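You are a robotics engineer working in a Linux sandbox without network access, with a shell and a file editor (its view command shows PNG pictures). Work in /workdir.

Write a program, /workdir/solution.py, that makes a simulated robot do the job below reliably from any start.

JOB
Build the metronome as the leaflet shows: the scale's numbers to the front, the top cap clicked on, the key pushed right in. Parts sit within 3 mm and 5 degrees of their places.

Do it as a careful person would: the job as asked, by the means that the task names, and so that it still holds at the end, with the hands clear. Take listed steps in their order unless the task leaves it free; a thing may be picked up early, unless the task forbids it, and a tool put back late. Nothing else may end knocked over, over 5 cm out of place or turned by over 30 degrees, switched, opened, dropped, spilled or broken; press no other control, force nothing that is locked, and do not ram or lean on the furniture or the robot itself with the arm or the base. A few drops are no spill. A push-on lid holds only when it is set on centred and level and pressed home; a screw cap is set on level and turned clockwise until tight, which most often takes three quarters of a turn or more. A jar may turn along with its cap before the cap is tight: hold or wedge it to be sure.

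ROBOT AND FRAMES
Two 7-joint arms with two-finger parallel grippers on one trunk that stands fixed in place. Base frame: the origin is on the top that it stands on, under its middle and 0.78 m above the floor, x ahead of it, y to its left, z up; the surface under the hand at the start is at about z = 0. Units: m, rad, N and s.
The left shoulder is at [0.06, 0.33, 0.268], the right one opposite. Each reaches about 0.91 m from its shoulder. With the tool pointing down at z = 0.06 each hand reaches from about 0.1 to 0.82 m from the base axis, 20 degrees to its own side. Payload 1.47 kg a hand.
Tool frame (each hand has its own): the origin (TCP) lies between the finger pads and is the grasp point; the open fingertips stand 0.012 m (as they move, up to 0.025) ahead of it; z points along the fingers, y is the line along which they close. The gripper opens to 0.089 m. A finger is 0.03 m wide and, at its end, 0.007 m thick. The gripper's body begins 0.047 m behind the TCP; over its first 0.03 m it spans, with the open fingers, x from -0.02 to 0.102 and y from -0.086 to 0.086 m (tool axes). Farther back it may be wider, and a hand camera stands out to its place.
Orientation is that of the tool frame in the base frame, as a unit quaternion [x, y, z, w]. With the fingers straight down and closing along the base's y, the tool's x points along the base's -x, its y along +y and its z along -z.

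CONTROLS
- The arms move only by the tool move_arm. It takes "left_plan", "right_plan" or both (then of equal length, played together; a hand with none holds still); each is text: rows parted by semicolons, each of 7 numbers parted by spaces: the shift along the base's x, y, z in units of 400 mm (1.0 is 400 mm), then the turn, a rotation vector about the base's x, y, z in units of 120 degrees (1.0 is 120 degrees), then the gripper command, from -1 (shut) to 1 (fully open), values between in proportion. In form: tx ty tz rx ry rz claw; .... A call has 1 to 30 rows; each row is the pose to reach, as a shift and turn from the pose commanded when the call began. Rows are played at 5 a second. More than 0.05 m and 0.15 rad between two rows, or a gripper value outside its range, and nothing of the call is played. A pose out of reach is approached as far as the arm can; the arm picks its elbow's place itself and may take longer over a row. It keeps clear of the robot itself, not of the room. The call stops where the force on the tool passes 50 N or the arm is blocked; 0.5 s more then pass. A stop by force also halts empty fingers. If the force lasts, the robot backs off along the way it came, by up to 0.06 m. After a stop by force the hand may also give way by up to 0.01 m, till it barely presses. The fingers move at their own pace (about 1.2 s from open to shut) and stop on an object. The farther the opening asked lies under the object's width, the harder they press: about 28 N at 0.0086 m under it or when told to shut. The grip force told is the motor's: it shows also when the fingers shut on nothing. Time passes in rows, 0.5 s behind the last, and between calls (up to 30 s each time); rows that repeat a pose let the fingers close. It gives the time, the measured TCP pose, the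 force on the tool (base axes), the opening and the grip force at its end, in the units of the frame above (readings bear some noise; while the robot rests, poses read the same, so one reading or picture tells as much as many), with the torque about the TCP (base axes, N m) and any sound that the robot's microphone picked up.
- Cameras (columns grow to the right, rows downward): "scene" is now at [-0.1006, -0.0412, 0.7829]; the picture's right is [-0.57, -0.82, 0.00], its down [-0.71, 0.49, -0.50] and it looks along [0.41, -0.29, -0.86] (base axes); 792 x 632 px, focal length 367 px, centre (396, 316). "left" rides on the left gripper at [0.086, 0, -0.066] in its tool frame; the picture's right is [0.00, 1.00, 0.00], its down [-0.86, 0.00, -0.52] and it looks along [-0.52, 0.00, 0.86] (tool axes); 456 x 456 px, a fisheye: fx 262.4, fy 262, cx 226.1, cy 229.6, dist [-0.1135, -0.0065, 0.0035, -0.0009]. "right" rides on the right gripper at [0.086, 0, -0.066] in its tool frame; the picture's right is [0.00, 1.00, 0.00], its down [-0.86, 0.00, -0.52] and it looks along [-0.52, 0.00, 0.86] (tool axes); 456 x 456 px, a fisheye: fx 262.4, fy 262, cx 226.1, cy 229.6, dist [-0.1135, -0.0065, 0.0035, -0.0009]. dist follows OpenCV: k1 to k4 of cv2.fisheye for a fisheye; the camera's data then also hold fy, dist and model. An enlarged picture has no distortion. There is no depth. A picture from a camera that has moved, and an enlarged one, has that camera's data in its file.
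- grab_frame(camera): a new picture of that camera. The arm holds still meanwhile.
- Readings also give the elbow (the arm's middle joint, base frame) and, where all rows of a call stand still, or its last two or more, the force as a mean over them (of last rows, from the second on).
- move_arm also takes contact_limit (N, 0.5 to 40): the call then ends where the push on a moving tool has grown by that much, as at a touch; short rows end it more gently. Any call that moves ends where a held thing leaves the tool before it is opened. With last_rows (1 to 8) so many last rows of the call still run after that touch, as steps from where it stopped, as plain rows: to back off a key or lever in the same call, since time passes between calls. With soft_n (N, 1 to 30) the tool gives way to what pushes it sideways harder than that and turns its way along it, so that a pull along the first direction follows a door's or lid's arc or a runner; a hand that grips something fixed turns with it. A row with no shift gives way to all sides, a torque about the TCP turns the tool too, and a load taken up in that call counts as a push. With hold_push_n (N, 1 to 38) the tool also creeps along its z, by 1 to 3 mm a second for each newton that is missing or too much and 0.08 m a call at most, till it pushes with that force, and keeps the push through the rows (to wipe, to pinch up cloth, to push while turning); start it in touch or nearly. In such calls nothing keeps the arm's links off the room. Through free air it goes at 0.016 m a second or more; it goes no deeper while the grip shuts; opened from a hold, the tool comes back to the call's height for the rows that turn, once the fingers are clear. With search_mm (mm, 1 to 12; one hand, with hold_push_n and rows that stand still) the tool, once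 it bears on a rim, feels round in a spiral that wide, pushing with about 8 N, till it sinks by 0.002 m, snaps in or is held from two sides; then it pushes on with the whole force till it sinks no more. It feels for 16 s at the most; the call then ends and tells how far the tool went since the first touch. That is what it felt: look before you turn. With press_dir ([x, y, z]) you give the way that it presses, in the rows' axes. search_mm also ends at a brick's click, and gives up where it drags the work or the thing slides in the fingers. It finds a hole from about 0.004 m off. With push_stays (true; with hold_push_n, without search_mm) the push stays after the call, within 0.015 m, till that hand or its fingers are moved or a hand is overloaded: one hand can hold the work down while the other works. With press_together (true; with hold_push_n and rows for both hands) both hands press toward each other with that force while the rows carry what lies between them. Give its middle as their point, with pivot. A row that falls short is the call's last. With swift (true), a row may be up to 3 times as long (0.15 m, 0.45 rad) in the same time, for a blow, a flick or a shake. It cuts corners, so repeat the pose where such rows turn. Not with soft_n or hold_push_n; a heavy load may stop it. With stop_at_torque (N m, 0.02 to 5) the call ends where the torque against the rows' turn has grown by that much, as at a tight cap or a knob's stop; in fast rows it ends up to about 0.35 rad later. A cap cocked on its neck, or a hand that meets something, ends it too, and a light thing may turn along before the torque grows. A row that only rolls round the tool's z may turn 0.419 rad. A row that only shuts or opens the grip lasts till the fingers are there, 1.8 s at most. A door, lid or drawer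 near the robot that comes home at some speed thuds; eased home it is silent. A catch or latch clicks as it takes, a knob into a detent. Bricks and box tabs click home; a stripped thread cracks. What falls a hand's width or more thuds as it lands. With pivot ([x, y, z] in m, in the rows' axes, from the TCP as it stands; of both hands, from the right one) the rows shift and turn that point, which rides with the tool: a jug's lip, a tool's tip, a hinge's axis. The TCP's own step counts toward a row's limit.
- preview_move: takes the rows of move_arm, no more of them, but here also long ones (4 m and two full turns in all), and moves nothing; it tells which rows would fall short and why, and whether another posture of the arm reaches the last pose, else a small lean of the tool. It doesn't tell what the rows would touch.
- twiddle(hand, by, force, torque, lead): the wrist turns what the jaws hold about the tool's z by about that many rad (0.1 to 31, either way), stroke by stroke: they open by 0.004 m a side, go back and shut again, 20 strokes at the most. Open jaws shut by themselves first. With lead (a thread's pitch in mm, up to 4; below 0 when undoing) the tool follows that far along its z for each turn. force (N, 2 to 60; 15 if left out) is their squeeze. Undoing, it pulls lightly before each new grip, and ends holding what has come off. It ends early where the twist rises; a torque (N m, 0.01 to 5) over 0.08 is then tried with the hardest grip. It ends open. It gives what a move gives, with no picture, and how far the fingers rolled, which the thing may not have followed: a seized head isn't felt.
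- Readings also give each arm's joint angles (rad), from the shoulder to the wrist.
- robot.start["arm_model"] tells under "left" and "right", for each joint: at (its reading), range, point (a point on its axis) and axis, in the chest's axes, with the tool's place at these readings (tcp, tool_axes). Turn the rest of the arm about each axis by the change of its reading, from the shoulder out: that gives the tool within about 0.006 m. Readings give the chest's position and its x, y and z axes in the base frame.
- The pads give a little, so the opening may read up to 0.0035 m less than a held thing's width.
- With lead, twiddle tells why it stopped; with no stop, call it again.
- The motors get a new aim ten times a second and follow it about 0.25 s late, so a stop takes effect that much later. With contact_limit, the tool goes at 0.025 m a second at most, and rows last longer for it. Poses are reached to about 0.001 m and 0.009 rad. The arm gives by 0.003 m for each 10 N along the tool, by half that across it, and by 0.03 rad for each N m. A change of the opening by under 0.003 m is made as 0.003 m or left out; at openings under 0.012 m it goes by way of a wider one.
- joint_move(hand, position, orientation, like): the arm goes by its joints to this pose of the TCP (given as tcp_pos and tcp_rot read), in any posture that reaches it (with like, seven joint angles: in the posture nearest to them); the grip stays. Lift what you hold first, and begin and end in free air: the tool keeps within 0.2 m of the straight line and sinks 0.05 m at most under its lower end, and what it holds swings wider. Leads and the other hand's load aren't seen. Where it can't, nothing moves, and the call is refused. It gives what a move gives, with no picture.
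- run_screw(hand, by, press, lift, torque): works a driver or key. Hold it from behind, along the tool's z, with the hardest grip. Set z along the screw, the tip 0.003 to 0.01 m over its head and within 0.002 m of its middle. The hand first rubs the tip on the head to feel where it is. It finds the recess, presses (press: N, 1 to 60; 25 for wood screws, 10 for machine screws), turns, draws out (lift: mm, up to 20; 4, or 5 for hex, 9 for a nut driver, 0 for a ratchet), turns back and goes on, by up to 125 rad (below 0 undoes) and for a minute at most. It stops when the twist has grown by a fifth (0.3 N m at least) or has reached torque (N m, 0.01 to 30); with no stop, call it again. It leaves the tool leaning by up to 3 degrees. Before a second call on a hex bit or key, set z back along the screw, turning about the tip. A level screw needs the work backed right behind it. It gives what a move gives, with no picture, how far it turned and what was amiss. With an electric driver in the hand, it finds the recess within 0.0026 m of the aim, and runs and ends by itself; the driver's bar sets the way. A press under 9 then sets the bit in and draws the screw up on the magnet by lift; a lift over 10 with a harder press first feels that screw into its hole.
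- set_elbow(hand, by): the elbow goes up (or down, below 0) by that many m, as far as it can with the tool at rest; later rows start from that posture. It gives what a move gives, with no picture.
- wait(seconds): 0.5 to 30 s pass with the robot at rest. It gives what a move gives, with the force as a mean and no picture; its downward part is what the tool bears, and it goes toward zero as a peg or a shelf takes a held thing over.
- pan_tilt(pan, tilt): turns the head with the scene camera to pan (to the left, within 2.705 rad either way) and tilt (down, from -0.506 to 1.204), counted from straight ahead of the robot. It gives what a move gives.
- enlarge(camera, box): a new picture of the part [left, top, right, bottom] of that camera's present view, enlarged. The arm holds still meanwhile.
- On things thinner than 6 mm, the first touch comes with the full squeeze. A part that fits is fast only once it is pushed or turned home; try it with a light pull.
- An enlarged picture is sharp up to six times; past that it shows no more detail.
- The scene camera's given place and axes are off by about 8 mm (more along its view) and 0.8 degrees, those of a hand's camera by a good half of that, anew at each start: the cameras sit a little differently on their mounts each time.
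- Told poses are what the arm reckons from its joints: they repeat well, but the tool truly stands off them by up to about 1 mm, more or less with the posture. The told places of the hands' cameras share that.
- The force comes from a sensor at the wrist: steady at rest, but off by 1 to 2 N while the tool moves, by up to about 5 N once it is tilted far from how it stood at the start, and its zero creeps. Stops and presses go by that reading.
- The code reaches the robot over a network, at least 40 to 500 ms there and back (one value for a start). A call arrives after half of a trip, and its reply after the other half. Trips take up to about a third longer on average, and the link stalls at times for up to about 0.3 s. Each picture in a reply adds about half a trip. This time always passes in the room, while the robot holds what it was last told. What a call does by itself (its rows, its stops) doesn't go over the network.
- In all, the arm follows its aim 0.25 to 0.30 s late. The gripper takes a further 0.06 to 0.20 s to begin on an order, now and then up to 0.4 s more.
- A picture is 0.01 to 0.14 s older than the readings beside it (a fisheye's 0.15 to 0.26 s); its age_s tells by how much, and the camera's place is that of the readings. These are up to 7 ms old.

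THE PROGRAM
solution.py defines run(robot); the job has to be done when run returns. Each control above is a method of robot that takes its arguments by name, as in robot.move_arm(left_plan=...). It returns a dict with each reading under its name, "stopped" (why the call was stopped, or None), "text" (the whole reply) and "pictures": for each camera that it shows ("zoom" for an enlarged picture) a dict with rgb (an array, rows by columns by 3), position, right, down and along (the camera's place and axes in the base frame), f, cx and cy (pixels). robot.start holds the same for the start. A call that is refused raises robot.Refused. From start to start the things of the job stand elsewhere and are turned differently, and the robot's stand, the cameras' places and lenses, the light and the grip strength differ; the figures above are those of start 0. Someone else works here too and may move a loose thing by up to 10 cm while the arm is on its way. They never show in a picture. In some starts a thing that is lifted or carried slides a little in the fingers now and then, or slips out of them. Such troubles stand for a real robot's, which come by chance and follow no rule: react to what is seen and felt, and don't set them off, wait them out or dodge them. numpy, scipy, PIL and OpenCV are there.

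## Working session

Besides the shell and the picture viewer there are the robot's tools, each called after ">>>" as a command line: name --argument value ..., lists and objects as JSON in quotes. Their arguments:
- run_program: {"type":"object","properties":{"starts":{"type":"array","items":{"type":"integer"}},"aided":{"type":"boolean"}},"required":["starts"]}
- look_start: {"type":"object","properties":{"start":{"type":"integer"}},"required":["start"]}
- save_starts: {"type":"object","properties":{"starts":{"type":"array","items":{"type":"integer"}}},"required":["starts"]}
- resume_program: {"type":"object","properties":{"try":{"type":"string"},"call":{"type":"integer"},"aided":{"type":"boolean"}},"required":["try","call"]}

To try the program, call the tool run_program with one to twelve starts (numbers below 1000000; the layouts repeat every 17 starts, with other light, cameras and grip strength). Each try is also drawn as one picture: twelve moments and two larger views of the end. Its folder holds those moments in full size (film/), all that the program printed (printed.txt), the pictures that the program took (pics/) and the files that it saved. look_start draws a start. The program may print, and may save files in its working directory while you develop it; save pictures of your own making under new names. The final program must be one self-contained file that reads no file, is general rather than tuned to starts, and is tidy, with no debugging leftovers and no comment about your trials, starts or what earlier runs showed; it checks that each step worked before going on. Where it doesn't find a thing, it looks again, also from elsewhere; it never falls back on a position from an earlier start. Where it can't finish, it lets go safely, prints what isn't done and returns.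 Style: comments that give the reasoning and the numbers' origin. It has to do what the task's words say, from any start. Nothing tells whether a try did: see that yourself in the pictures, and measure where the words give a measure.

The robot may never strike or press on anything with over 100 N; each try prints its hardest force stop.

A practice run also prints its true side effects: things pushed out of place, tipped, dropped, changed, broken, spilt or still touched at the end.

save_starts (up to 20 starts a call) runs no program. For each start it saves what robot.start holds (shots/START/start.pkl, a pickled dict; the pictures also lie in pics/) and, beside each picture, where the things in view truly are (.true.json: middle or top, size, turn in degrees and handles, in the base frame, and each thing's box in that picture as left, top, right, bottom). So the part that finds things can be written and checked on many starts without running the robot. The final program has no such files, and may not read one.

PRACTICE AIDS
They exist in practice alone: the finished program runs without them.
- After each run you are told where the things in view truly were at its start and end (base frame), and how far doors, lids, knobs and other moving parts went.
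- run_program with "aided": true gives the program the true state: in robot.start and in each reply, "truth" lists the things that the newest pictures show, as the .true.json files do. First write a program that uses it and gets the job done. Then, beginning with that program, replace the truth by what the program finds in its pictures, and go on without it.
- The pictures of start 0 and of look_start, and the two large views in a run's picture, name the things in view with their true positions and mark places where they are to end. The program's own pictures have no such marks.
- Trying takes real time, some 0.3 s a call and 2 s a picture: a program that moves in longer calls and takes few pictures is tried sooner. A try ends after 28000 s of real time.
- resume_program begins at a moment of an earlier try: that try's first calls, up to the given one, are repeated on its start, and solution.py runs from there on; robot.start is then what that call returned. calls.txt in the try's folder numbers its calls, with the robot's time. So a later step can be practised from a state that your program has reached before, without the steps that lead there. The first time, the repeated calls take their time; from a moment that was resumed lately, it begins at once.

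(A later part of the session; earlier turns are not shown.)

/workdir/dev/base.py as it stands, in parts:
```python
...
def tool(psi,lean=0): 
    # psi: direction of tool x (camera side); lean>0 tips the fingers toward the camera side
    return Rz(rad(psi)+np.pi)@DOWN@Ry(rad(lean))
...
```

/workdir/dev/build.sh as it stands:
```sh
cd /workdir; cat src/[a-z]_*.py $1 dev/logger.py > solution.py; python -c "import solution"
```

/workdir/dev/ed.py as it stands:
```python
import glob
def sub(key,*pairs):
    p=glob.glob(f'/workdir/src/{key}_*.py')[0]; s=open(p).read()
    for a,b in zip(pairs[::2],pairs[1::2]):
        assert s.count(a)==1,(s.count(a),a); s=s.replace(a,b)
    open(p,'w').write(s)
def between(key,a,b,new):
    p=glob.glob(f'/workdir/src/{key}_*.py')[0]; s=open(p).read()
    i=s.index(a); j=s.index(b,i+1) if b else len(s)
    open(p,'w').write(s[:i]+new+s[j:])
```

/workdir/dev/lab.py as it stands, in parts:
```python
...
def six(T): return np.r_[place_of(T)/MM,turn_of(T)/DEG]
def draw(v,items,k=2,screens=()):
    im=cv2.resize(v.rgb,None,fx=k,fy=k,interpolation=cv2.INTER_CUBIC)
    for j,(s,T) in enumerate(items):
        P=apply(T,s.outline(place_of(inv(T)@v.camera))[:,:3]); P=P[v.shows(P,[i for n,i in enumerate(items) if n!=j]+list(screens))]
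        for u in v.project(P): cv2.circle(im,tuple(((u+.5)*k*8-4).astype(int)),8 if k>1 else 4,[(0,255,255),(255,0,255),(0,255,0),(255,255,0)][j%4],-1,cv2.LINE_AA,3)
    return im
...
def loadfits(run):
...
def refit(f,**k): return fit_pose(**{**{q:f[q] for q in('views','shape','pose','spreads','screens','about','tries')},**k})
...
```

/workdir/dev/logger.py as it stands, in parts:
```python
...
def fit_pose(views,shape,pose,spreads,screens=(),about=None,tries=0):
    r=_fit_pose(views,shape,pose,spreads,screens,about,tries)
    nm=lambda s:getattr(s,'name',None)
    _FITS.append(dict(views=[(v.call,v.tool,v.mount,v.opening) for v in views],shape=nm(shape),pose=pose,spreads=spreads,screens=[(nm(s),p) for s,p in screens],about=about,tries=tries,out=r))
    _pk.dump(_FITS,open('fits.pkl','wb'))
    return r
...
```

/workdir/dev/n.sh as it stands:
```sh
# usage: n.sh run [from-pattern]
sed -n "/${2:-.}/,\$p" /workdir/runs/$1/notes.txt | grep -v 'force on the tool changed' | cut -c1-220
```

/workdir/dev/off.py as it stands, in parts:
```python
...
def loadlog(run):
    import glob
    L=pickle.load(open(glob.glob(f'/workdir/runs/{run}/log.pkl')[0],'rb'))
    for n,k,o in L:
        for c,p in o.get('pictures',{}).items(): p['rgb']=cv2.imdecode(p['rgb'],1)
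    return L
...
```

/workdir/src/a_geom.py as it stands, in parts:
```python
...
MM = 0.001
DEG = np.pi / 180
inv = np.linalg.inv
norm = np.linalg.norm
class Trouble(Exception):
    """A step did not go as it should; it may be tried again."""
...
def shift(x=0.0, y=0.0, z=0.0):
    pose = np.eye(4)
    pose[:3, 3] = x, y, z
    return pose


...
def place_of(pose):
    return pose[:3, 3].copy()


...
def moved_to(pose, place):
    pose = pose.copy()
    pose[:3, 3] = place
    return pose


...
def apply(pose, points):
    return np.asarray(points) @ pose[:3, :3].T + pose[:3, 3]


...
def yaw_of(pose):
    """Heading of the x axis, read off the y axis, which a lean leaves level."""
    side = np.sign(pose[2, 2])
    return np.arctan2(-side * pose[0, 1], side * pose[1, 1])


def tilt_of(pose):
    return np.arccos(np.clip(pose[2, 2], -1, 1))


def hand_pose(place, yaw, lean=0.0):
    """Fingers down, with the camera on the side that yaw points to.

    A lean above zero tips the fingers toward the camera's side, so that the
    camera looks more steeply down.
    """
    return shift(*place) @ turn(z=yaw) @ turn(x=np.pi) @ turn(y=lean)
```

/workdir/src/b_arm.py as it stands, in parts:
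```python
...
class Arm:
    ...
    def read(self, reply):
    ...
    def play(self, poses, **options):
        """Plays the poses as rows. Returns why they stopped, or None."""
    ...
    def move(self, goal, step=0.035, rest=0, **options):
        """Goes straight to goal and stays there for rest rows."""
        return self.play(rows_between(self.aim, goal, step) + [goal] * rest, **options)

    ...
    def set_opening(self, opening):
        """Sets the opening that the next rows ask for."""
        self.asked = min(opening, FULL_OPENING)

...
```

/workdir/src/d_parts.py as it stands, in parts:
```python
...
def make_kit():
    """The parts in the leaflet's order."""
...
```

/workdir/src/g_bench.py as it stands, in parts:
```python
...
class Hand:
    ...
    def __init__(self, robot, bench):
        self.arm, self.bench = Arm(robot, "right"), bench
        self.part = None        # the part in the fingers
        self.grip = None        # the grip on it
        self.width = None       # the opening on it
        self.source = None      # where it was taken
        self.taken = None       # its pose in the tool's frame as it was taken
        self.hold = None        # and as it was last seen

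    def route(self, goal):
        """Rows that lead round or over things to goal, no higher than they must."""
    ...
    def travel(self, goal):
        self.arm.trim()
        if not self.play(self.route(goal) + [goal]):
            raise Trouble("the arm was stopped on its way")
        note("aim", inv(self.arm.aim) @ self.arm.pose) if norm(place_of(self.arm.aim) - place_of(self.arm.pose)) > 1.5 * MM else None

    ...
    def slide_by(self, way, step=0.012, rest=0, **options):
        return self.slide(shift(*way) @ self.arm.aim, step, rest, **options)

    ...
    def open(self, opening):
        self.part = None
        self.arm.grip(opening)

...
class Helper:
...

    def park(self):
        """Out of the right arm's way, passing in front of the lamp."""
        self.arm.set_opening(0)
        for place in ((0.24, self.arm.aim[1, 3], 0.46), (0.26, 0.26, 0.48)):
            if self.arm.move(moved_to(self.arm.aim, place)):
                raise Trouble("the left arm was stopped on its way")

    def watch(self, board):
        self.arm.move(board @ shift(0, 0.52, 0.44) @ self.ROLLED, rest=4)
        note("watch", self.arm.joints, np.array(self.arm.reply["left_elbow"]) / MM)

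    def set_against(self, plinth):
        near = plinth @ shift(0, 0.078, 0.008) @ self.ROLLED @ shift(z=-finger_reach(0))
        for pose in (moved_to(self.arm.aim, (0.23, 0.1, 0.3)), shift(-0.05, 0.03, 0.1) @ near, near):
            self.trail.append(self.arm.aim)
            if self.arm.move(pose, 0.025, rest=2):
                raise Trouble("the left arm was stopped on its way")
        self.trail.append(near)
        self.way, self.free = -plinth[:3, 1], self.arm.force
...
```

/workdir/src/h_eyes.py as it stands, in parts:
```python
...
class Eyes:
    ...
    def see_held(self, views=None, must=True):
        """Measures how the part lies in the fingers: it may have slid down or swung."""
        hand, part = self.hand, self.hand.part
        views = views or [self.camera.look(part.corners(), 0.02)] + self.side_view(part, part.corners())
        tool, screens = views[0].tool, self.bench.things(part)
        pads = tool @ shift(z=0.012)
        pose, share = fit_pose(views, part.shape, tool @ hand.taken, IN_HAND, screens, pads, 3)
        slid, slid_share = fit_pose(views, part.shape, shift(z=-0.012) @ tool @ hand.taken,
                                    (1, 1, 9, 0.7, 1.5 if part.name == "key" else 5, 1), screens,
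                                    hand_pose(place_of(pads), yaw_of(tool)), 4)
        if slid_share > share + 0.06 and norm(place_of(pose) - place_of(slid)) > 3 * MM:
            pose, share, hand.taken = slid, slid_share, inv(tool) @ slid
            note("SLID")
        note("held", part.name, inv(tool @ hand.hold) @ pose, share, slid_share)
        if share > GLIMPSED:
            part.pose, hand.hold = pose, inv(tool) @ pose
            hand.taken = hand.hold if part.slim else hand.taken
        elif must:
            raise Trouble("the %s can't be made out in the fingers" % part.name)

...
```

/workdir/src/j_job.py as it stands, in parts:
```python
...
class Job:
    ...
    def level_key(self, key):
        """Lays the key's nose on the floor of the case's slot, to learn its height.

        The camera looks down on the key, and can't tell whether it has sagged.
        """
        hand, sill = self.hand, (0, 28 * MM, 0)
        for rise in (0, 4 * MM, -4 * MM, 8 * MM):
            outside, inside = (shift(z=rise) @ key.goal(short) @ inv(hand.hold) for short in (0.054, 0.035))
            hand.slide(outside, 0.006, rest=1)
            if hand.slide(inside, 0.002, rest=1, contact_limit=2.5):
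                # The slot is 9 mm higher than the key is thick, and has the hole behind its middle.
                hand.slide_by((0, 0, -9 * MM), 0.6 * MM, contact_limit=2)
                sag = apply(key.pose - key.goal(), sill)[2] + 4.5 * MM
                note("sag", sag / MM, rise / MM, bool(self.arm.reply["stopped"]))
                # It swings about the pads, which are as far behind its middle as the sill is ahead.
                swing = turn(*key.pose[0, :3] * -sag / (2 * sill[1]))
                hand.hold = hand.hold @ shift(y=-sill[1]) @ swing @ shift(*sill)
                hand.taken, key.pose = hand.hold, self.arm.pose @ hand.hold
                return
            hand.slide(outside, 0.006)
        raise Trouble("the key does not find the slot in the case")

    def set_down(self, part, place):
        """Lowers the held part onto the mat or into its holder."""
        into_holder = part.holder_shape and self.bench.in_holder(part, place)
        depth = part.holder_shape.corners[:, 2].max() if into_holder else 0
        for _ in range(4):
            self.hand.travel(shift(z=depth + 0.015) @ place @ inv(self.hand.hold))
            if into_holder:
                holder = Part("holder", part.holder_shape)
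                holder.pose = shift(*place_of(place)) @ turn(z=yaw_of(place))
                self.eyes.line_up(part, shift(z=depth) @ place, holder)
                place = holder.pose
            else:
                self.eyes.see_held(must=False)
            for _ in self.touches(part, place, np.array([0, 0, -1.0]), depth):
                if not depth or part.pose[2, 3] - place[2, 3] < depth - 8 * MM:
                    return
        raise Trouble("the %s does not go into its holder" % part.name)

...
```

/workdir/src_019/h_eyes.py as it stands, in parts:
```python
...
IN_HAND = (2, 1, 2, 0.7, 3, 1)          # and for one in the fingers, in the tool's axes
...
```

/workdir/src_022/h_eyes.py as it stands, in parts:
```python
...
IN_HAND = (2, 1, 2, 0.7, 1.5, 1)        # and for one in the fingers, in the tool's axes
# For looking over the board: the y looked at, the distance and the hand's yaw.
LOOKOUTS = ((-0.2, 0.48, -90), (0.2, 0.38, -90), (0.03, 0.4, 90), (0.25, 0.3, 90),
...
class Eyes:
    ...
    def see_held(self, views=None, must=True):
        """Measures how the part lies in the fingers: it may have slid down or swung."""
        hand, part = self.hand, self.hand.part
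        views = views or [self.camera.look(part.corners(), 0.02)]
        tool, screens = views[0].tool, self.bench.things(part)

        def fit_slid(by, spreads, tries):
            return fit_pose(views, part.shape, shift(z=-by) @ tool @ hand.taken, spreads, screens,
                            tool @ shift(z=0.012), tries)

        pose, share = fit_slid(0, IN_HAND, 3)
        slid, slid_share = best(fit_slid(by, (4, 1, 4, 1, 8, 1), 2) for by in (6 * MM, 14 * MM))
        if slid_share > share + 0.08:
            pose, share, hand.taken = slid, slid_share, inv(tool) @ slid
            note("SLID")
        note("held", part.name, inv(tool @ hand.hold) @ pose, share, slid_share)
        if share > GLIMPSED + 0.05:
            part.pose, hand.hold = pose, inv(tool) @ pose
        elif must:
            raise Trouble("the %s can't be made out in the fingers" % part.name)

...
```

>>> save_starts --starts '[255,256,259,261,262,263,264,265,267,268,269,270,272,273,276,278,279,280,281,282]'

```text
shots/255: start.pkl, pics/000_scene.true.json, pics/000_right.true.json, pics/000_left.true.json
shots/256: start.pkl, pics/000_scene.true.json, pics/000_right.true.json, pics/000_left.true.json
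shots/259: start.pkl, pics/000_scene.true.json, pics/000_right.true.json, pics/000_left.true.json
shots/261: start.pkl, pics/000_scene.true.json, pics/000_right.true.json, pics/000_left.true.json
shots/262: start.pkl, pics/000_scene.true.json, pics/000_right.true.json, pics/000_left.true.json
shots/263: start.pkl, pics/000_scene.true.json, pics/000_right.true.json, pics/000_left.true.json
shots/264: start.pkl, pics/000_scene.true.json, pics/000_right.true.json, pics/000_left.true.json
shots/265: start.pkl, pics/000_scene.true.json, pics/000_right.true.json, pics/000_left.true.json
shots/267: start.pkl, pics/000_scene.true.json, pics/000_right.true.json, pics/000_left.true.json
shots/268: start.pkl, pics/000_scene.true.json, pics/000_right.true.json, pics/000_left.true.json
shots/269: start.pkl, pics/000_scene.true.json, pics/000_right.true.json, pics/000_left.true.json
shots/270: start.pkl, pics/000_scene.true.json, pics/000_right.true.json, pics/000_left.true.json
shots/272: start.pkl, pics/000_scene.true.json, pics/000_right.true.json, pics/000_left.true.json
shots/273: start.pkl, pics/000_scene.true.json, pics/000_right.true.json, pics/000_left.true.json
shots/276: start.pkl, pics/000_scene.true.json, pics/000_right.true.json, pics/000_left.true.json
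shots/278: start.pkl, pics/000_scene.true.json, pics/000_right.true.json, pics/000_left.true.json
shots/279: start.pkl, pics/000_scene.true.json, pics/000_right.true.json, pics/000_left.true.json
shots/280: start.pkl, pics/000_scene.true.json, pics/000_right.true.json, pics/000_left.true.json
shots/281: start.pkl, pics/000_scene.true.json, pics/000_right.true.json, pics/000_left.true.json
shots/282: start.pkl, pics/000_scene.true.json, pics/000_right.true.json, pics/000_left.true.json
```

```bash
cd /workdir && cat > dev/starts.py <<'E'
import pickle,glob,json,numpy as np,collections
BY={11:-0.26,2:-0.36,16:-0.36,3:-0.41,5:-0.41}
def allstarts():
    for s in sorted(int(p.split('/')[-2]) for p in glob.glob('/workdir/shots/*/start.pkl')):
        o=pickle.load(open(f'/workdir/shots/{s}/start.pkl','rb')); T={}
        for f in glob.glob(f'/workdir/shots/{s}/pics/*.true.json'):
            for t in json.load(open(f))['things']: T[t['name']]=t
        yield s,o,T,BY.get(s%17,-0.31)
if __name__=='__main__':
    n=0
    for s,o,T,by in sorted(allstarts(),key=lambda r:(r[3],r[1]['left_tcp_pos'][2])):
        l=o['left_tcp_pos']; r=o['right_tcp_pos']; n+=1
        if 'winding key' in T and abs(T['winding key']['centre'][1]+0.291-by)>0.005: print('KEY',s,T['winding key']['centre'])
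        if abs(l[2]-0.438)>0.01 or l[0]>0.33 or r[0]>0.08 or abs(o['left_tcp_rot'][1])<0.999 or abs(o['right_tcp_rot'][1])<0.999:
            print(s,by,np.round(l,3),np.round(o['left_tcp_rot'],1),np.round(r,3),np.round(o['right_tcp_rot'],1),np.round(o['right_joint angles'],1) if r[0]>0.08 else '')
    print(n)
E
python dev/starts.py
```

```text
139 -0.41 [ 0.462 -0.013  0.228] [0. 1. 0. 0.] [ 0.068 -0.73   0.333] [0. 1. 0. 0.] 
258 -0.41 [ 0.462 -0.001  0.228] [0. 1. 0. 0.] [ 0.068 -0.73   0.357] [0. 1. 0. 0.] 
105 -0.41 [ 0.463 -0.     0.228] [0. 1. 0. 0.] [ 0.069 -0.731  0.315] [-0.  1. -0.  0.] 
311 -0.41 [ 0.462 -0.015  0.229] [0. 1. 0. 0.] [ 0.069 -0.731  0.347] [0. 1. 0. 0.] 
326 -0.41 [ 0.463 -0.002  0.229] [ 0.  1. -0.  0.] [ 0.331 -0.508  0.359] [-0.  1.  0.  0.] [-0.9 -0.5  0.2  2.1  0.1  1.5  2.4]
207 -0.41 [ 0.462 -0.018  0.229] [0. 1. 0. 0.] [ 0.068 -0.731  0.359] [-0.  1. -0. -0.] 
173 -0.41 [ 0.314 -0.06   0.439] [0. 1. 0. 0.] [ 0.348 -0.488  0.358] [0. 1. 0. 0.] [-1.  -0.5  0.4  2.1  0.2  1.5  2.4]
274 -0.36 [ 0.32  -0.023  0.438] [0. 1. 0. 0.] [ 0.324 -0.496  0.359] [0. 1. 0. 0.] [-0.9 -0.6  0.2  2.2  0.1  1.5  2.4]
10 -0.31 [ 0.392 -0.006  0.438] [0. 1. 0. 0.] [ 0.069 -0.73   0.304] [0. 1. 0. 0.] 
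263 -0.31 [ 0.314 -0.063  0.438] [0. 1. 0. 0.] [ 0.336 -0.443  0.358] [0. 1. 0. 0.] [-0.9 -0.7  0.3  2.2  0.2  1.6  2.5]
282 -0.31 [ 0.391 -0.007  0.438] [0. 1. 0. 0.] [ 0.068 -0.73   0.271] [0. 1. 0. 0.] 
111 -0.31 [ 0.32  -0.011  0.438] [0. 1. 0. 0.] [ 0.335 -0.47   0.358] [0. 1. 0. 0.] [-1.  -0.6  0.3  2.2  0.2  1.6  2.5]
0 -0.31 [ 0.392 -0.006  0.439] [0. 1. 0. 0.] [ 0.068 -0.73   0.266] [-0.  1.  0. -0.] 
261 -0.31 [ 0.391 -0.006  0.439] [ 0.  1. -0.  0.] [ 0.068 -0.731  0.251] [-0.  1.  0.  0.] 
419 -0.26 [ 0.318 -0.038  0.228] [0. 1. 0. 0.] [ 0.068 -0.73   0.28 ] [-0.  1.  0.  0.] 
266 -0.26 [ 0.316 -0.052  0.251] [0. 1. 0. 0.] [ 0.348 -0.538  0.333] [0. 1. 0. 0.] [-0.9 -0.4  0.2  2.1  0.1  1.4  2.4]
351 -0.26 [ 0.316 -0.052  0.333] [0. 1. 0. 0.] [ 0.069 -0.73   0.358] [0. 1. 0. 0.] 
453 -0.26 [ 0.316 -0.052  0.338] [0. 1. 0. 0.] [ 0.068 -0.73   0.275] [0. 1. 0. 0.] 
232 -0.26 [ 0.384 -0.075  0.342] [0. 1. 0. 0.] [ 0.068 -0.73   0.266] [0. 1. 0. 0.] 
130 -0.26 [ 0.318 -0.044  0.344] [0. 1. 0. 0.] [ 0.366 -0.39   0.356] [0. 1. 0. 0.] [-0.9 -0.7  0.5  2.2  0.3  1.6  2.6]
504 -0.26 [ 0.317 -0.047  0.347] [0. 1. 0. 0.] [ 0.068 -0.73   0.279] [0. 1. 0. 0.] 
470 -0.26 [ 0.317 -0.046  0.351] [ 0.  1. -0.  0.] [ 0.068 -0.73   0.264] [0. 1. 0. 0.] 
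402 -0.26 [ 0.317 -0.045  0.358] [-0.  1.  0. -0.] [ 0.068 -0.73   0.306] [0. 1. 0. 0.] 
572 -0.26 [ 0.318 -0.042  0.358] [0. 1. 0. 0.] [ 0.376 -0.424  0.293] [0. 1. 0. 0.] [-1.  -0.6  0.5  2.3  0.3  1.4  2.5]
317 -0.26 [ 0.388 -0.058  0.358] [0. 1. 0. 0.] [ 0.068 -0.73   0.356] [0. 1. 0. 0.] 
538 -0.26 [ 0.388 -0.055  0.358] [0. 1. 0. 0.] [ 0.068 -0.73   0.309] [0. 1. 0. 0.] 
147 -0.26 [ 0.387 -0.063  0.359] [0. 1. 0. 0.] [ 0.32  -0.474  0.281] [0. 1. 0. 0.] [-1.  -0.7  0.4  2.4  0.2  1.4  2.4]
300 -0.26 [ 0.385 -0.07   0.359] [0. 1. 0. 0.] [ 0.347 -0.442  0.355] [0. 1. 0. 0.] [-0.9 -0.6  0.3  2.2  0.2  1.5  2.5]
249 -0.26 [ 0.319 -0.017  0.438] [0. 1. 0. 0.] [ 0.312 -0.484  0.295] [0. 1. 0. 0.] [-0.9 -0.7  0.3  2.4  0.2  1.4  2.4]
368 -0.26 [ 0.321 -0.007  0.438] [ 0.  1. -0.  0.] [ 0.357 -0.432  0.339] [0. 1. 0. 0.] [-0.9 -0.6  0.4  2.2  0.3  1.5  2.5]
156
```

```bash
cd /workdir && cat > /tmp/e.py <<'E'
exec(open('/workdir/dev/ed.py').read())
between('g','    def park(self):','    def watch(self','''    def park(self):
        """Out of the right arm's way, passing in front of the lamp.

        The hand may start close by the lamp's shade, 0.39 m ahead, or even partly
        under it. So it first feels its way out on the level. If it is behind the
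        shade, the arm passes on the shade's left, and that is where it goes first.
        """
        x, y, z = place_of(self.arm.aim)
        y += 0.16 * (x > 0.42)
        for place in ((x, y, z), (0.24, y, z)):
            if self.arm.move(moved_to(self.arm.aim, place), 0.005, contact_limit=4):
                raise Trouble("the left hand met something on its way")
        self.arm.set_opening(0)
        for place in ((0.24, y, 0.46), (0.26, 0.26, 0.48)):
            if self.arm.move(moved_to(self.arm.aim, place)):
                raise Trouble("the left arm was stopped on its way")

''')
sub('g','''        if not self.play(self.route(goal) + [goal]):
''','''        if not self.play(self.route(goal) + [goal], **self.caution):
            if self.arm.reply["stopped"]:
                self.caution = {"contact_limit": 10}
''',
'''        self.hold = None        # and as it was last seen
''','''        self.hold = None        # and as it was last seen
        self.caution = {}       # once it has met something on its way, it goes under a force limit
''')
E
python /tmp/e.py; sh dev/n.sh 038_start41 '== cap' | grep -v -E ' (find|likely|back) ' | head -75; echo; sh dev/n.sh 038_start45 '== key' | grep -v -E ' (find|likely|back) '| head -30
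```

```text
258 == cap 8 False False
260 see cap [-1.0 -0.1 -0.1 -0.0 -0.1 -0.7] 0.68
263 see cap [0.1 0.1 -0.1 -0.0 -0.0 -0.5] 0.58
266 held cap [-0.2 0.2 -0.5 -0.3 -0.2 0.2] 0.65 0.65
269 SLID
269 held cap [-3.8 6.6 -3.7 9.9 6.1 -0.7] 0.49 0.49
269 base case [-0.6 0.0 -0.1 -0.0 0.1 -0.1] 0.71
272 left 5.77 force [-0.2 0.5 0.9] at [-0.0 0.3 5.8 0.1 0.1 0.1]
276 held cap [-0.4 0.5 -0.3 0.8 0.5 0.7] 0.48 0.51
276 base case [-0.0 0.0 0.0 -0.0 -0.0 -0.0] 0.73
279 left 5.50 force [-0.4 0.1 0.5] at [0.4 -0.0 5.5 -0.0 -0.0 0.3]
282 left 5.50 force [-0.5 0.2 1.0] at [0.2 1.7 5.5 -0.0 0.1 -0.3]
285 left 5.30 force [-0.5 -0.1 0.9] at [1.5 -0.9 5.3 0.1 -0.1 0.0]
288 left 5.39 force [-0.4 -0.1 0.8] at [-1.7 -1.2 5.4 0.1 -0.1 0.0]
291 left 5.20 force [-0.6 0.1 0.2] at [1.5 1.1 5.2 -0.0 -0.1 -0.0]
294 left 5.39 force [-0.5 0.1 0.7] at [-0.9 0.9 5.4 -0.0 -0.1 -0.0]
297 left 5.20 force [0.2 -0.3 0.4] at [0.1 -1.8 5.2 -0.0 -0.1 -0.0]
302 SLID
302 held cap [-1.3 0.6 -23.1 0.9 1.0 -0.0] 0.54 0.54
302 base case [0.1 0.2 -0.0 0.0 -0.0 0.1] 0.79
304 left -5.52 force [-0.1 0.1 0.5] at [-0.3 -0.2 -5.5 -0.0 0.0 -0.2]
306 press -6.9:1 -9.1:0 force [-0.2 0.2 0.2] False [-0.2 0.1 -9.1 -0.0 0.0 -0.2]
307 TROUBLE the cap does not go in
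309 held cap [-0.7 4.1 2.1 1.5 0.4 -0.5] 0.44 0.47
311 left -5.49 force [-0.5 0.2 0.0] at [0.3 -0.4 -5.5 0.2 0.0 -0.1]
329 hunt cap [298.2 -606.2 21.4] [297.8 -605.4 21.4] 0.84 0.62
332 see cap [-0.3 0.5 0.2 -0.0 -0.0 0.6] 0.70
332 rim 12
332 == cap 8 False False
334 see cap [-0.5 0.1 -0.1 -0.0 -0.1 -0.7] 0.68
337 see cap [0.1 0.2 -0.2 -0.0 -0.0 -0.1] 0.63
340 held cap [-0.4 0.0 -0.5 -0.3 -0.1 0.1] 0.66 0.66
343 held cap [0.5 -0.4 1.5 -1.4 -0.8 1.1] 0.67 0.68
343 base case [0.1 0.0 -0.0 0.0 0.1 0.1] 0.74
346 left 2.50 force [-0.4 0.2 0.9] at [0.2 0.1 2.5 0.1 -0.1 0.0]
356 press 2.3:2 1.8:7 1.8:9 1.6:11 0.6:12snap 0.6:15 0.6:10 0.6:6 0.6:3 0.6:1 force [0.5 -0.1 0.6] True [-0.4 0.2 0.6 0.2 -0.3 -0.1]
363 check case [0.7 0.6 0.1 -0.0 0.0 -0.3] 0.66
363 proud [-0.2 0.8 0.9 1.4 0.8 -1.2] 0.57
363 check cap [0.1 0.5 -0.0 0.0 0.2 -0.4] 0.55
363 off cap [0.8 1.2]
363 == key 0 False False
365 see key [1.1 -0.2 0.0 0.1 -0.1 -0.5] 0.61
368 see key [0.3 -0.5 0.0 0.1 0.9 0.0] 0.57
371 held key [-0.1 0.5 0.3 0.3 0.0 -0.1] 0.71 0.71
378 held key [0.5 -0.1 0.1 0.1 -0.1 0.5] 0.66 0.53
378 base plinth [0.6 1.4 -0.0 0.0 0.0 -0.1] 0.73
381 sag 0.40 0.00 True
384 left 13.53 force [-0.4 -0.9 0.3] at [-0.1 -13.5 -0.1 -0.4 -0.0 -0.0]
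414 press 13.6:3 13.1:4 12.1:5 11.3:7 10.7:7 9.7:8 8.3:9 7.5:10 6.1:10 4.3:9 3.0:9 1.5:10 0.1:11 0.0:12 -0.2:16 -0.3:11 -0.2:8 -0.2:3 -0.1:1 force [2.0 -1.1 0.4] True [-0.3 0.1 -0.4 -0.1 -0.0 -0.3]
425 check plinth [-0.3 2.0 0.1 0.0 0.2 0.1] 0.72
425 proud [-0.4 -0.5 0.6 2.7 -1.2 -2.2] 0.53
425 check key [-0.6 -0.2 -0.2 -0.0 -0.9 -1.8] 0.50
425 off key [-0.7 -0.2]
429 window [-1.0 0.2] 0.23

249 == key 0 False False
251 see key [2.6 -0.6 0.0 -0.0 -0.9 0.5] 0.63
254 see key [0.1 -0.3 0.0 0.1 2.0 0.5] 0.62
257 SLID
257 held key [0.1 -0.2 -8.3 -0.1 0.1 0.0] 0.67 0.67
264 held key [0.7 1.2 -0.2 0.1 -0.2 0.3] 0.64 0.62
264 base plinth [0.8 0.9 0.1 -0.0 -0.0 0.2] 0.74
278 held key [-0.5 -1.4 -0.3 -0.4 0.3 -0.5] 0.66 0.71
280 left -5.60 force [-0.3 -0.1 2.1] at [0.4 -0.0 -5.8 0.3 0.3 -0.2]
294 == key 0 False False
296 see key [1.8 -1.0 -0.0 0.1 -0.4 0.0] 0.63
299 see key [0.3 0.3 0.0 0.2 0.8 0.0] 0.58
302 held key [0.1 -0.5 0.2 0.2 0.1 -0.3] 0.66 0.65
309 held key [0.4 0.0 0.3 0.1 -0.2 0.3] 0.68 0.58
309 base plinth [1.3 1.9 0.1 -0.0 0.0 0.1] 0.73
312 sag 0.46 0.00 True
315 left 10.59 force [1.2 1.1 -0.3] at [-0.7 -10.6 0.1 -0.1 0.2 0.2]
346 press 10.7:1 10.4:4 9.4:4 8.8:5 6.5:5 5.6:5 3.9:5 -0.3:1 -0.3:3 -0.5:5 -2.1:6 -2.2:7 -2.3:9 -2.4:12 -2.6:14 -2.6:10 -2.6:7 -2.6:3 -2.5:1 force [2.1 -1.4 -0.4] True [-0.5 2.5 -0.8 -0.1 -0.1 0.0]
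357 check plinth [-0.1 2.0 0.2 -0.0 0.0 0.2] 0.68
357 proud [-0.4 -0.6 0.3 2.6 -0.3 -0.8] 0.55
357 check key [-0.1 -0.5 0.0 -0.3 -0.0 -1.2] 0.50
357 off key [-0.1 -0.5]
361 window [-0.3 -1.8] 0.30
```

```bash
cd /workdir && cat > /tmp/a.py <<'E'
exec(open('/workdir/dev/lab.py').read())
F=loadfits('038_start41'); L=loadlog('038_start41')
rows=[]
for c in (266,269,276,302,309):
    fs=[f for f in F if f['call']==c and f['name']=='cap']
    v=fs[0]['views'][0]
    print(c,[(t['centre'],t.get('yaw'),t.get('tilt')) for t in L[v.call][2].get('truth',[]) if 'top cap' in t['name']],[ (apply(f['out'][0],(0,0,0.0135)),round(tilt_of(f['out'][0])/DEG,1),round(f['out'][1],2)) for f in fs], v.opening[0][0])
    rows.append(np.vstack([cv2.resize(draw(v,[(f['shape'],f['out'][0])],1),(380,380)) for f in fs[:2]]))
cv2.imwrite('/tmp/m.png',np.hstack(rows)[...,::-1])
E
python /tmp/a.py
```

```text
266 [([0.296, -0.595, 0.033], -90.0, 0)] [(array([ 0.3 , -0.59,  0.03]), np.float64(0.5), np.float64(0.65)), (array([ 0.3 , -0.59,  0.03]), np.float64(0.5), np.float64(0.65))] 0.0177
269 [([0.246, -0.31, 0.246], -86.0, 15)] [(array([ 0.25, -0.31,  0.25]), np.float64(0.8), np.float64(0.38)), (array([ 0.25, -0.3 ,  0.24]), np.float64(11.8), np.float64(0.49))] 0.0167
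276 [([0.248, -0.314, 0.251], -87.0, 18)] [(array([ 0.25, -0.31,  0.25]), np.float64(1.3), np.float64(0.48)), (array([ 0.25, -0.31,  0.22]), np.float64(6.5), np.float64(0.51))] 0.0167
302 [([0.248, -0.314, 0.252], -88.0, 19)] [(array([ 0.25, -0.31,  0.25]), np.float64(0.3), np.float64(0.47)), (array([ 0.25, -0.31,  0.22]), np.float64(1.5), np.float64(0.54))] 0.0167
309 [([0.298, -0.6, 0.065], -88.0, 19)] [(array([ 0.3 , -0.59,  0.04]), np.float64(1.6), np.float64(0.44)), (array([ 0.3 , -0.59,  0.04]), np.float64(4.6), np.float64(0.47))] 0.0167
```

View /tmp/m.png

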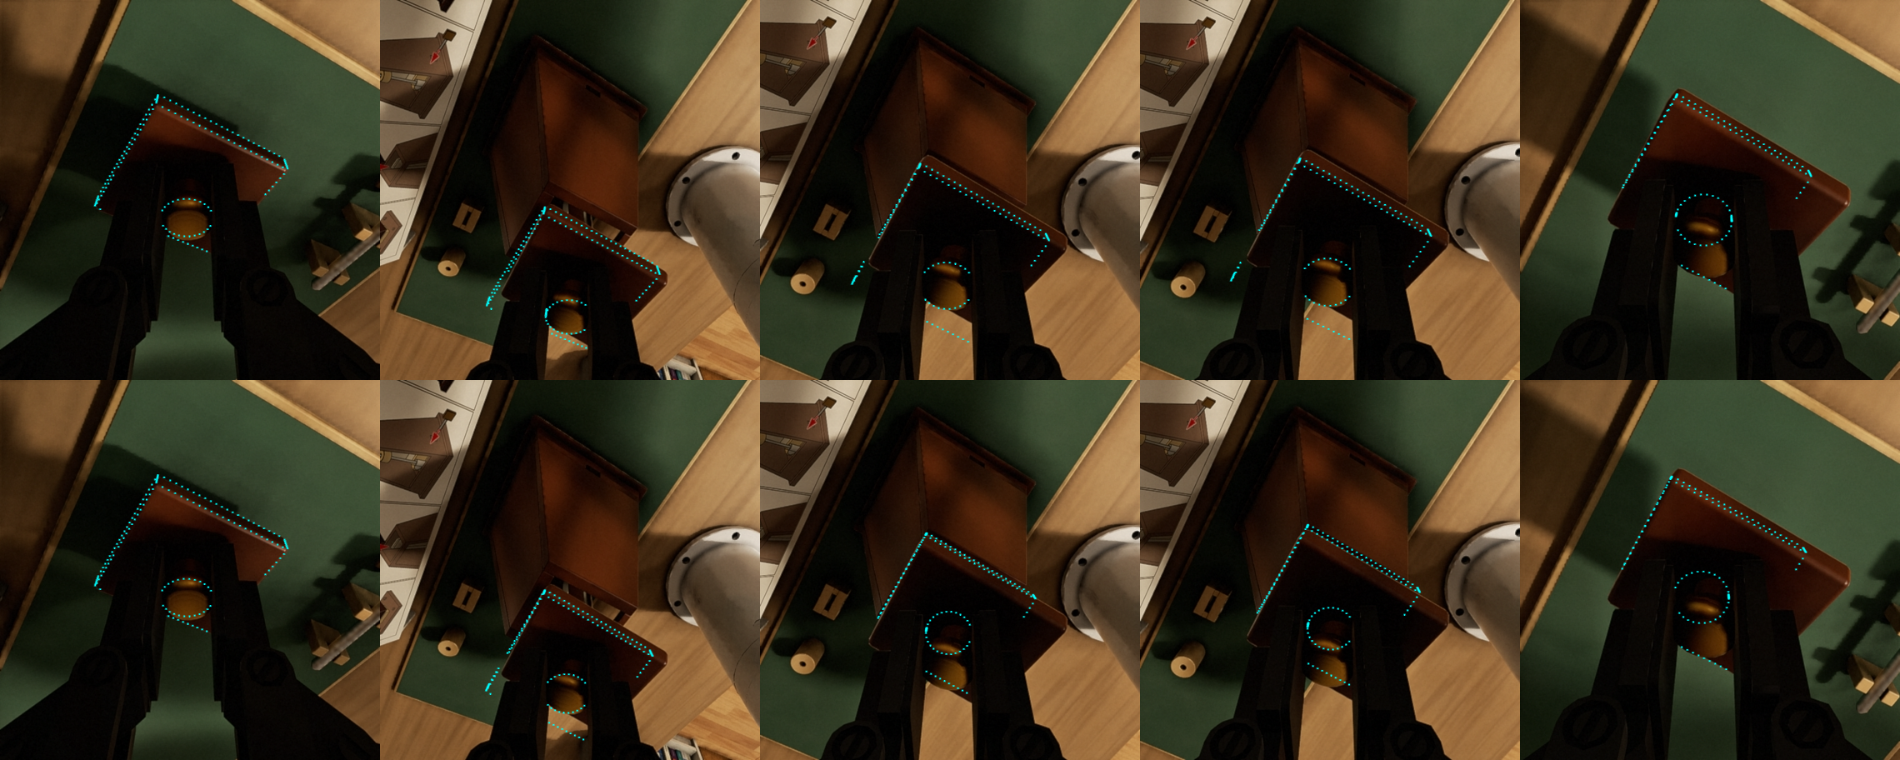

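```bash
cd /workdir && cat > dev/swing.py <<'E'
exec(open('/workdir/dev/lab.py').read())
N={'movement':'clockwork movement','weight':'sliding weight','case':'pyramid case','cap':'top cap','scale':'tempo scale','rod':'pendulum rod','key':'winding key'}
K={p.name:p for p in make_kit()}
for run in sys.argv[1:]:
    F=loadfits(run); L=loadlog(run); n=0
    for f,g in zip(F,F[1:]):
        if tuple(f['spreads'])!=IN_HAND or f['name'] not in N: continue
        p=K[f['name']]; T=[t for v in f['views'] for t in L[v.call][2].get('truth',[]) if t['name']==N[p.name]]
        sw=refit(f,spreads=(1.5,0.7,2.5,0.7,12,1),tries=4); n+=1
        if not T: continue
        t=T[0]; res=[f['out'],g['out'],sw]
        err=[(norm(apply(r[0],p.middle)-t['centre'])/MM,tilt_of(r[0])/DEG,r[1]) for r in res]
        far=[np.abs(apply(r[0],p.shape.corners)-apply(res[0][0],p.shape.corners)).max()/MM for r in res]
        if max(e[2] for e in err[1:])>err[0][2]+0.03 and max(far)>2.5 or err[0][0]>3.5 or t.get('tilt',0)>4 and p.name!='key':
            print(run,f['call'],p.name,'tilt',t.get('tilt'),' | '.join('e%.1f t%.0f s%.2f'%e for e in err),flush=True)
    print(run,n)
E
(python dev/swing.py 038_start41 038_start34 038_start35 038_start36 038_start38 038_start39 > /tmp/s1.txt 2>&1 &) ; python dev/swing.py 038_start45 038_start40 038_start42 038_start43 038_start44 >/tmp/s2.txt 2>&1; sleep 30; cat /tmp/s1.txt /tmp/s2.txt
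```

```text
038_start41 180 weight tilt 180 e1.0 t2 s0.69 | e1.0 t2 s0.68 | e1.0 t2 s0.69
038_start41 183 weight tilt 178 e1.0 t0 s0.70 | e1.2 t1 s0.71 | e1.1 t1 s0.71
038_start41 196 weight tilt 180 e0.6 t1 s0.65 | e0.3 t2 s0.64 | e0.4 t2 s0.65
038_start41 200 weight tilt 178 e0.2 t2 s0.79 | e0.1 t2 s0.79 | e0.2 t2 s0.79
038_start41 209 weight tilt 178 e0.5 t2 s0.55 | e0.4 t2 s0.57 | e0.4 t2 s0.58
038_start41 269 cap tilt 15 e1.4 t1 s0.38 | e6.3 t12 s0.49 | e4.1 t19 s0.46
038_start41 276 cap tilt 18 e7.0 t1 s0.48 | e28.9 t7 s0.51 | e7.0 t4 s0.51
038_start41 302 cap tilt 19 e7.4 t0 s0.47 | e28.9 t2 s0.54 | e7.7 t5 s0.52
038_start41 309 cap tilt 19 e27.8 t2 s0.44 | e30.2 t5 s0.47 | e28.3 t4 s0.44
038_start41 26
038_start34 16
038_start35 296 key tilt 1 e0.8 t0 s0.50 | e10.7 t0 s0.53 | e2.4 t3 s0.55
038_start35 17
038_start36 18
038_start38 252 key tilt 2 e1.1 t0 s0.49 | e17.0 t1 s0.52 | e10.7 t17 s0.52
038_start38 16
038_start39 21
038_start45 257 key tilt 1 e1.3 t2 s0.61 | e9.1 t2 s0.67 | e1.5 t4 s0.63
038_start45 264 key tilt 1 e8.5 t0 s0.64 | e24.8 t0 s0.62 | e5.5 t6 s0.72
038_start45 278 key tilt 1 e8.9 t2 s0.66 | e16.9 t2 s0.71 | e8.9 t2 s0.66
038_start45 20
038_start40 76 movement tilt 5 e0.8 t4 s0.73 | e0.8 t5 s0.75 | e0.8 t5 s0.75
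038_start40 251 weight tilt 2 e1.8 t1 s0.58 | e7.6 t2 s0.19 | e2.3 t3 s0.67
038_start40 19
038_start42 102 rod tilt 2 e32.5 t1 s0.29 | e2.3 t2 s0.66 | e30.7 t1 s0.29
038_start42 106 rod tilt 6 e1.2 t5 s0.58 | e1.0 t6 s0.59 | e1.1 t6 s0.63
038_start42 18
038_start43 288 key tilt 1 e1.2 t2 s0.56 | e10.8 t2 s0.54 | e5.7 t8 s0.59
038_start43 19
038_start44 16
```

```bash
cd /workdir && cat > /tmp/a.py <<'E'
exec(open('/workdir/dev/lab.py').read())
F=loadfits('038_start41'); L=loadlog('038_start41')
f0=[f for f in F if f['call']==266 and f['name']=='cap'][0]; taken=inv(f0['views'][0].tool)@f0['pose']; print(six(taken))
rows=[]
for c in (269,276,302,309):
    f=[f for f in F if f['call']==c and f['name']=='cap'][0]
    v=f['views'][0]; t=[t for t in L[v.call][2].get('truth',[]) if 'top cap' in t['name']][0]
    for sp in ((1.5,0.7,2.5,0.7,12,1),(2,0.7,2,5,12,5)):
        p,s=refit(f,pose=v.tool@taken,spreads=sp,about=v.tool@shift(z=0.016),tries=6)
        print(c,sp,(apply(p,(0,0,0.0135))-t['centre'])/MM,round(tilt_of(p)/DEG),t['tilt'],round(s,2),six(inv(v.tool@shift(z=0.016))@p@inv(taken)@shift(z=0.016)))
    rows.append(cv2.resize(draw(v,[(f['shape'],p)],1),(480,480)))
cv2.imwrite('/tmp/m.png',(255*(np.hstack(rows)[...,::-1]/255)**0.6).astype(np.uint8))
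E
python /tmp/a.py
```

```text
[ -0.08   0.2   37.86 156.23 -89.18  -0.09]
269 (1.5, 0.7, 2.5, 0.7, 12, 1) [0.47 3.31 2.17] 27 15 0.52 [  0.9   -0.03   0.23   0.15 -26.87  -0.14]
269 (2, 0.7, 2, 5, 12, 5) [ 0.28 -0.35  1.63] 14 15 0.69 [ -0.18   0.03   0.07 -13.31   2.23  -3.01]
276 (1.5, 0.7, 2.5, 0.7, 12, 1) [-0.01  3.6  -0.12] 13 18 0.5 [  0.14   0.01   1.17   0.08 -23.72   0.04]
276 (2, 0.7, 2, 5, 12, 5) [-0.03 -0.36  1.22] 19 18 0.71 [  0.02   0.18   0.   -12.92   2.13  -1.92]
302 (1.5, 0.7, 2.5, 0.7, 12, 1) [ 0.24  3.86 -0.35] 13 19 0.5 [  0.23   0.19   1.05   0.13 -25.03  -0.15]
302 (2, 0.7, 2, 5, 12, 5) [0.21 0.04 0.66] 19 19 0.69 [ -0.2    0.28   0.17 -12.74   2.    -2.17]
309 (1.5, 0.7, 2.5, 0.7, 12, 1) [0.41 3.6  0.76] 2 19 0.49 [ -0.48   0.29  -0.36  -0.24 -15.4    0.26]
309 (2, 0.7, 2, 5, 12, 5) [0.19 0.5  1.08] 13 19 0.72 [  0.64   0.47  -0.2  -10.58  -5.34  -2.13]
```

View /tmp/m.png

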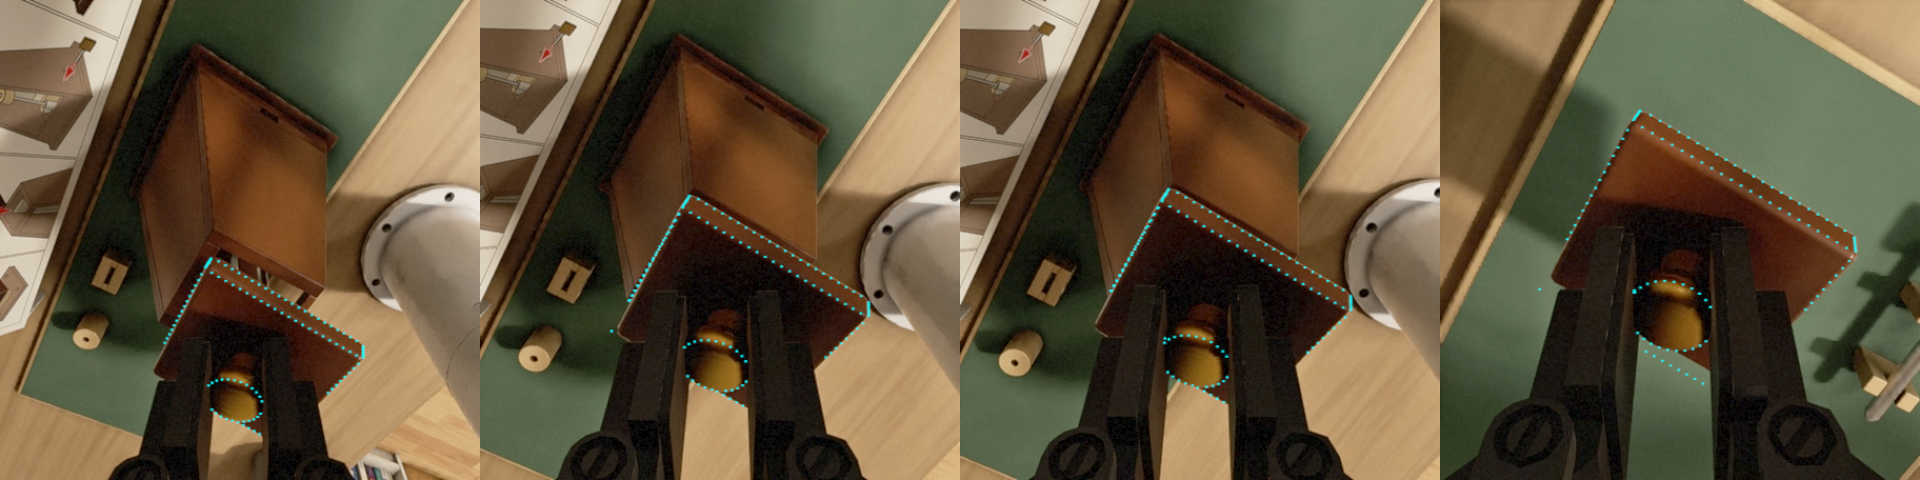

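```bash
cd /workdir && cat > /tmp/e.py <<'E'
exec(open('/workdir/dev/ed.py').read())
between('h','        slid, slid_share = fit_pose','            pose, share, hand.taken = slid','''        sunk, spreads, margin = SLIDES.get(part.name, SLIDES["any"])
        slid, slid_share = fit_pose(views, part.shape, shift(z=-sunk * MM) @ tool @ hand.taken, spreads,
                                    screens, hand_pose(place_of(pads), yaw_of(tool)), 4)
        if slid_share > share + margin and norm(apply(pose - slid, part.shape.corners), axis=1).max() > 3 * MM:
''')
sub('h','''# For looking over the board''','''# How a part may give way in the fingers: how far down, within what spreads, and by how much
# that fit must be the better one. The cap rolls on its knob; the key's height shows poorly.
SLIDES = {"cap": (0, (2, 0.7, 3, 8, 8, 4), 0.06), "key": (8, (1, 1, 6, 0.7, 1.5, 1), 0.1),
          "any": (12, (1, 1, 9, 0.7, 5, 1), 0.06)}
# For looking over the board''')
sub('j','for rise in (0, 4 * MM, -4 * MM, 8 * MM):','for rise in np.array((0, 4, -4, 8, -8, 12)) * MM:')
E
python /tmp/e.py; cat > dev/swing.py <<'E'
exec(open('/workdir/dev/lab.py').read())
N={'cap':'top cap','key':'winding key'}
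K={p.name:p for p in make_kit()}
for run in sys.argv[1:]:
    F=loadfits(run); L=loadlog(run); n=0
    for f,g in zip(F,F[1:]):
        if tuple(f['spreads'])!=IN_HAND or f['name'] not in N: continue
        p=K[f['name']]; T=[t for v in f['views'] for t in L[v.call][2].get('truth',[]) if t['name']==N[p.name]]
        sunk,sp,mg=SLIDES[p.name]
        sw=refit(g,pose=shift(z=-sunk*MM)@f['pose'],spreads=sp); n+=1
        if not T: continue
        t=T[0]; res=[f['out'],sw]
        err=[(norm(apply(r[0],p.middle)-t['centre'])/MM,tilt_of(r[0])/DEG,r[1]) for r in res]
        far=norm(apply(sw[0]-f['out'][0],p.shape.corners),axis=1).max()/MM
        if err[1][2]>err[0][2]+0.04 and far>3 or err[0][0]>3.5:
            print(run,f['call'],p.name,'tilt',t.get('tilt'),' | '.join('e%.1f t%.0f s%.2f'%e for e in err),flush=True)
E
(python dev/swing.py $(cd runs; ls -d 038_*) > /tmp/s1.txt 2>&1 &) ; python dev/swing.py $(cd runs; ls -d 034_* 033_*) >/tmp/s2.txt 2>&1; sleep 20; cat /tmp/s1.txt /tmp/s2.txt | cut -c1-200
```

```text
Traceback (most recent call last):
  File "/workdir/dev/swing.py", line 5, in <module>
    F=loadfits(run); L=loadlog(run); n=0
  File "<string>", line 41, in loadfits
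  File "/workdir/dev/off.py", line 7, in loadlog
    L=pickle.load(open(glob.glob(f'/workdir/runs/{run}/log.pkl')[0],'rb'))
                       ~~~~~~~~~~~~~~~~~~~~~~~~~~~~~~~~~~~~~~~~~^^^
IndexError: list index out of range
```

```bash
cd /workdir && sleep 45; cat /tmp/s1.txt; pgrep -f swing.py; ls runs/*/log.pkl | tr '\n' ' ' | sed 's#runs/##g; s#/log.pkl##g' | cut -c1-2500; df -h /workdir | tail -1
```

```text
038_start41 269 cap tilt 15 e1.4 t1 s0.38 | e1.8 t13 s0.69
038_start41 276 cap tilt 18 e7.0 t1 s0.48 | e1.4 t17 s0.65
038_start41 302 cap tilt 19 e7.4 t0 s0.47 | e0.9 t17 s0.66
038_start41 309 cap tilt 19 e27.8 t2 s0.44 | e30.3 t8 s0.47
038_start45 257 key tilt 1 e1.3 t2 s0.61 | e8.8 t2 s0.68
038_start45 264 key tilt 1 e8.5 t0 s0.64 | e17.0 t0 s0.60
038_start45 278 key tilt 1 e8.9 t2 s0.66 | e15.6 t2 s0.70
005_start0 006_start0 007_start0 008_start0 008_start14 008_start5 009_start1 010_start1 011_start1 012_start1 013_start1 014_start1 015_start1 016_start1 017_start1 018_start1 018_start3 019_start16 019_start2 019_start7 019_start9 020_start2 021_start10 021_start16 021_start2 021_start4 021_start6 021_start7 021_start8 021_start9 022_start0 022_start11 022_start12 022_start13 022_start14 022_start15 022_start16 022_start2 022_start5 022_start9 023_start0 023_start11 023_start14 023_start16 023_start2 023_start5 024_start11 025_start0 025_start11 025_start5 025_start9 026_start9 027_start18 027_start20 027_start21 027_start23 027_start24 027_start25 028_start25 029_start26 029_start27 029_start28 029_start29 029_start30 029_start31 030_start26 030_start27 030_start32 030_start33 031_start0 031_start1 031_start2 031_start3 031_start4 031_start5 031_start6 031_start7 032_start32 033_start2 033_start7 034_start0 034_start11 034_start2 034_start23 034_start25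 034_start27 034_start28 034_start29 034_start30 034_start31 034_start5 035_start0 035_start10 035_start12 037_start11 037_start14 037_start8 038_start34 038_start35 038_start36 038_start37 038_start38 038_start39 038_start40 038_start41 038_start42 038_start43 038_start44 038_start45 
/dev/vda        252G  4.4G   77G   6% /
```

```bash
cd /workdir && cat > /tmp/e.py <<'E'
exec(open('/workdir/dev/ed.py').read())
sub('j','''                if not depth or part.pose[2, 3] - place[2, 3] < depth - 8 * MM:
''','''                if not depth and not self.arm.reply["stopped"]:     # it is higher in the fingers than it seemed
                    self.hand.slide_by((0, 0, -0.03), MM, contact_limit=3.5)
                if not depth or part.pose[2, 3] - place[2, 3] < depth - 8 * MM:
''')
E
grep -q "higher in the fingers" src/j_job.py || python /tmp/e.py; grep -n "SLIDES\|def park\|caution" src/*.py; timeout 500 python dev/swing.py 034_start0 034_start11 034_start2 034_start23 034_start25 034_start27 034_start28 034_start29 034_start30 034_start31 2>&1 | cut -c1-150; sh dev/build.sh && rm -rf src_039 && cp -r src src_039
```

```text
src/g_bench.py:214:        self.caution = {}       # once it has met something on its way, it goes under a force limit
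src/g_bench.py:286:        if not self.play(self.route(goal) + [goal], **self.caution):
src/g_bench.py:288:                self.caution = {"contact_limit": 10}
src/g_bench.py:332:    def park(self):
src/h_eyes.py:12:SLIDES = {"cap": (0, (2, 0.7, 3, 8, 8, 4), 0.06), "key": (8, (1, 1, 6, 0.7, 1.5, 1), 0.1),
src/h_eyes.py:292:        sunk, spreads, margin = SLIDES.get(part.name, SLIDES["any"])
```

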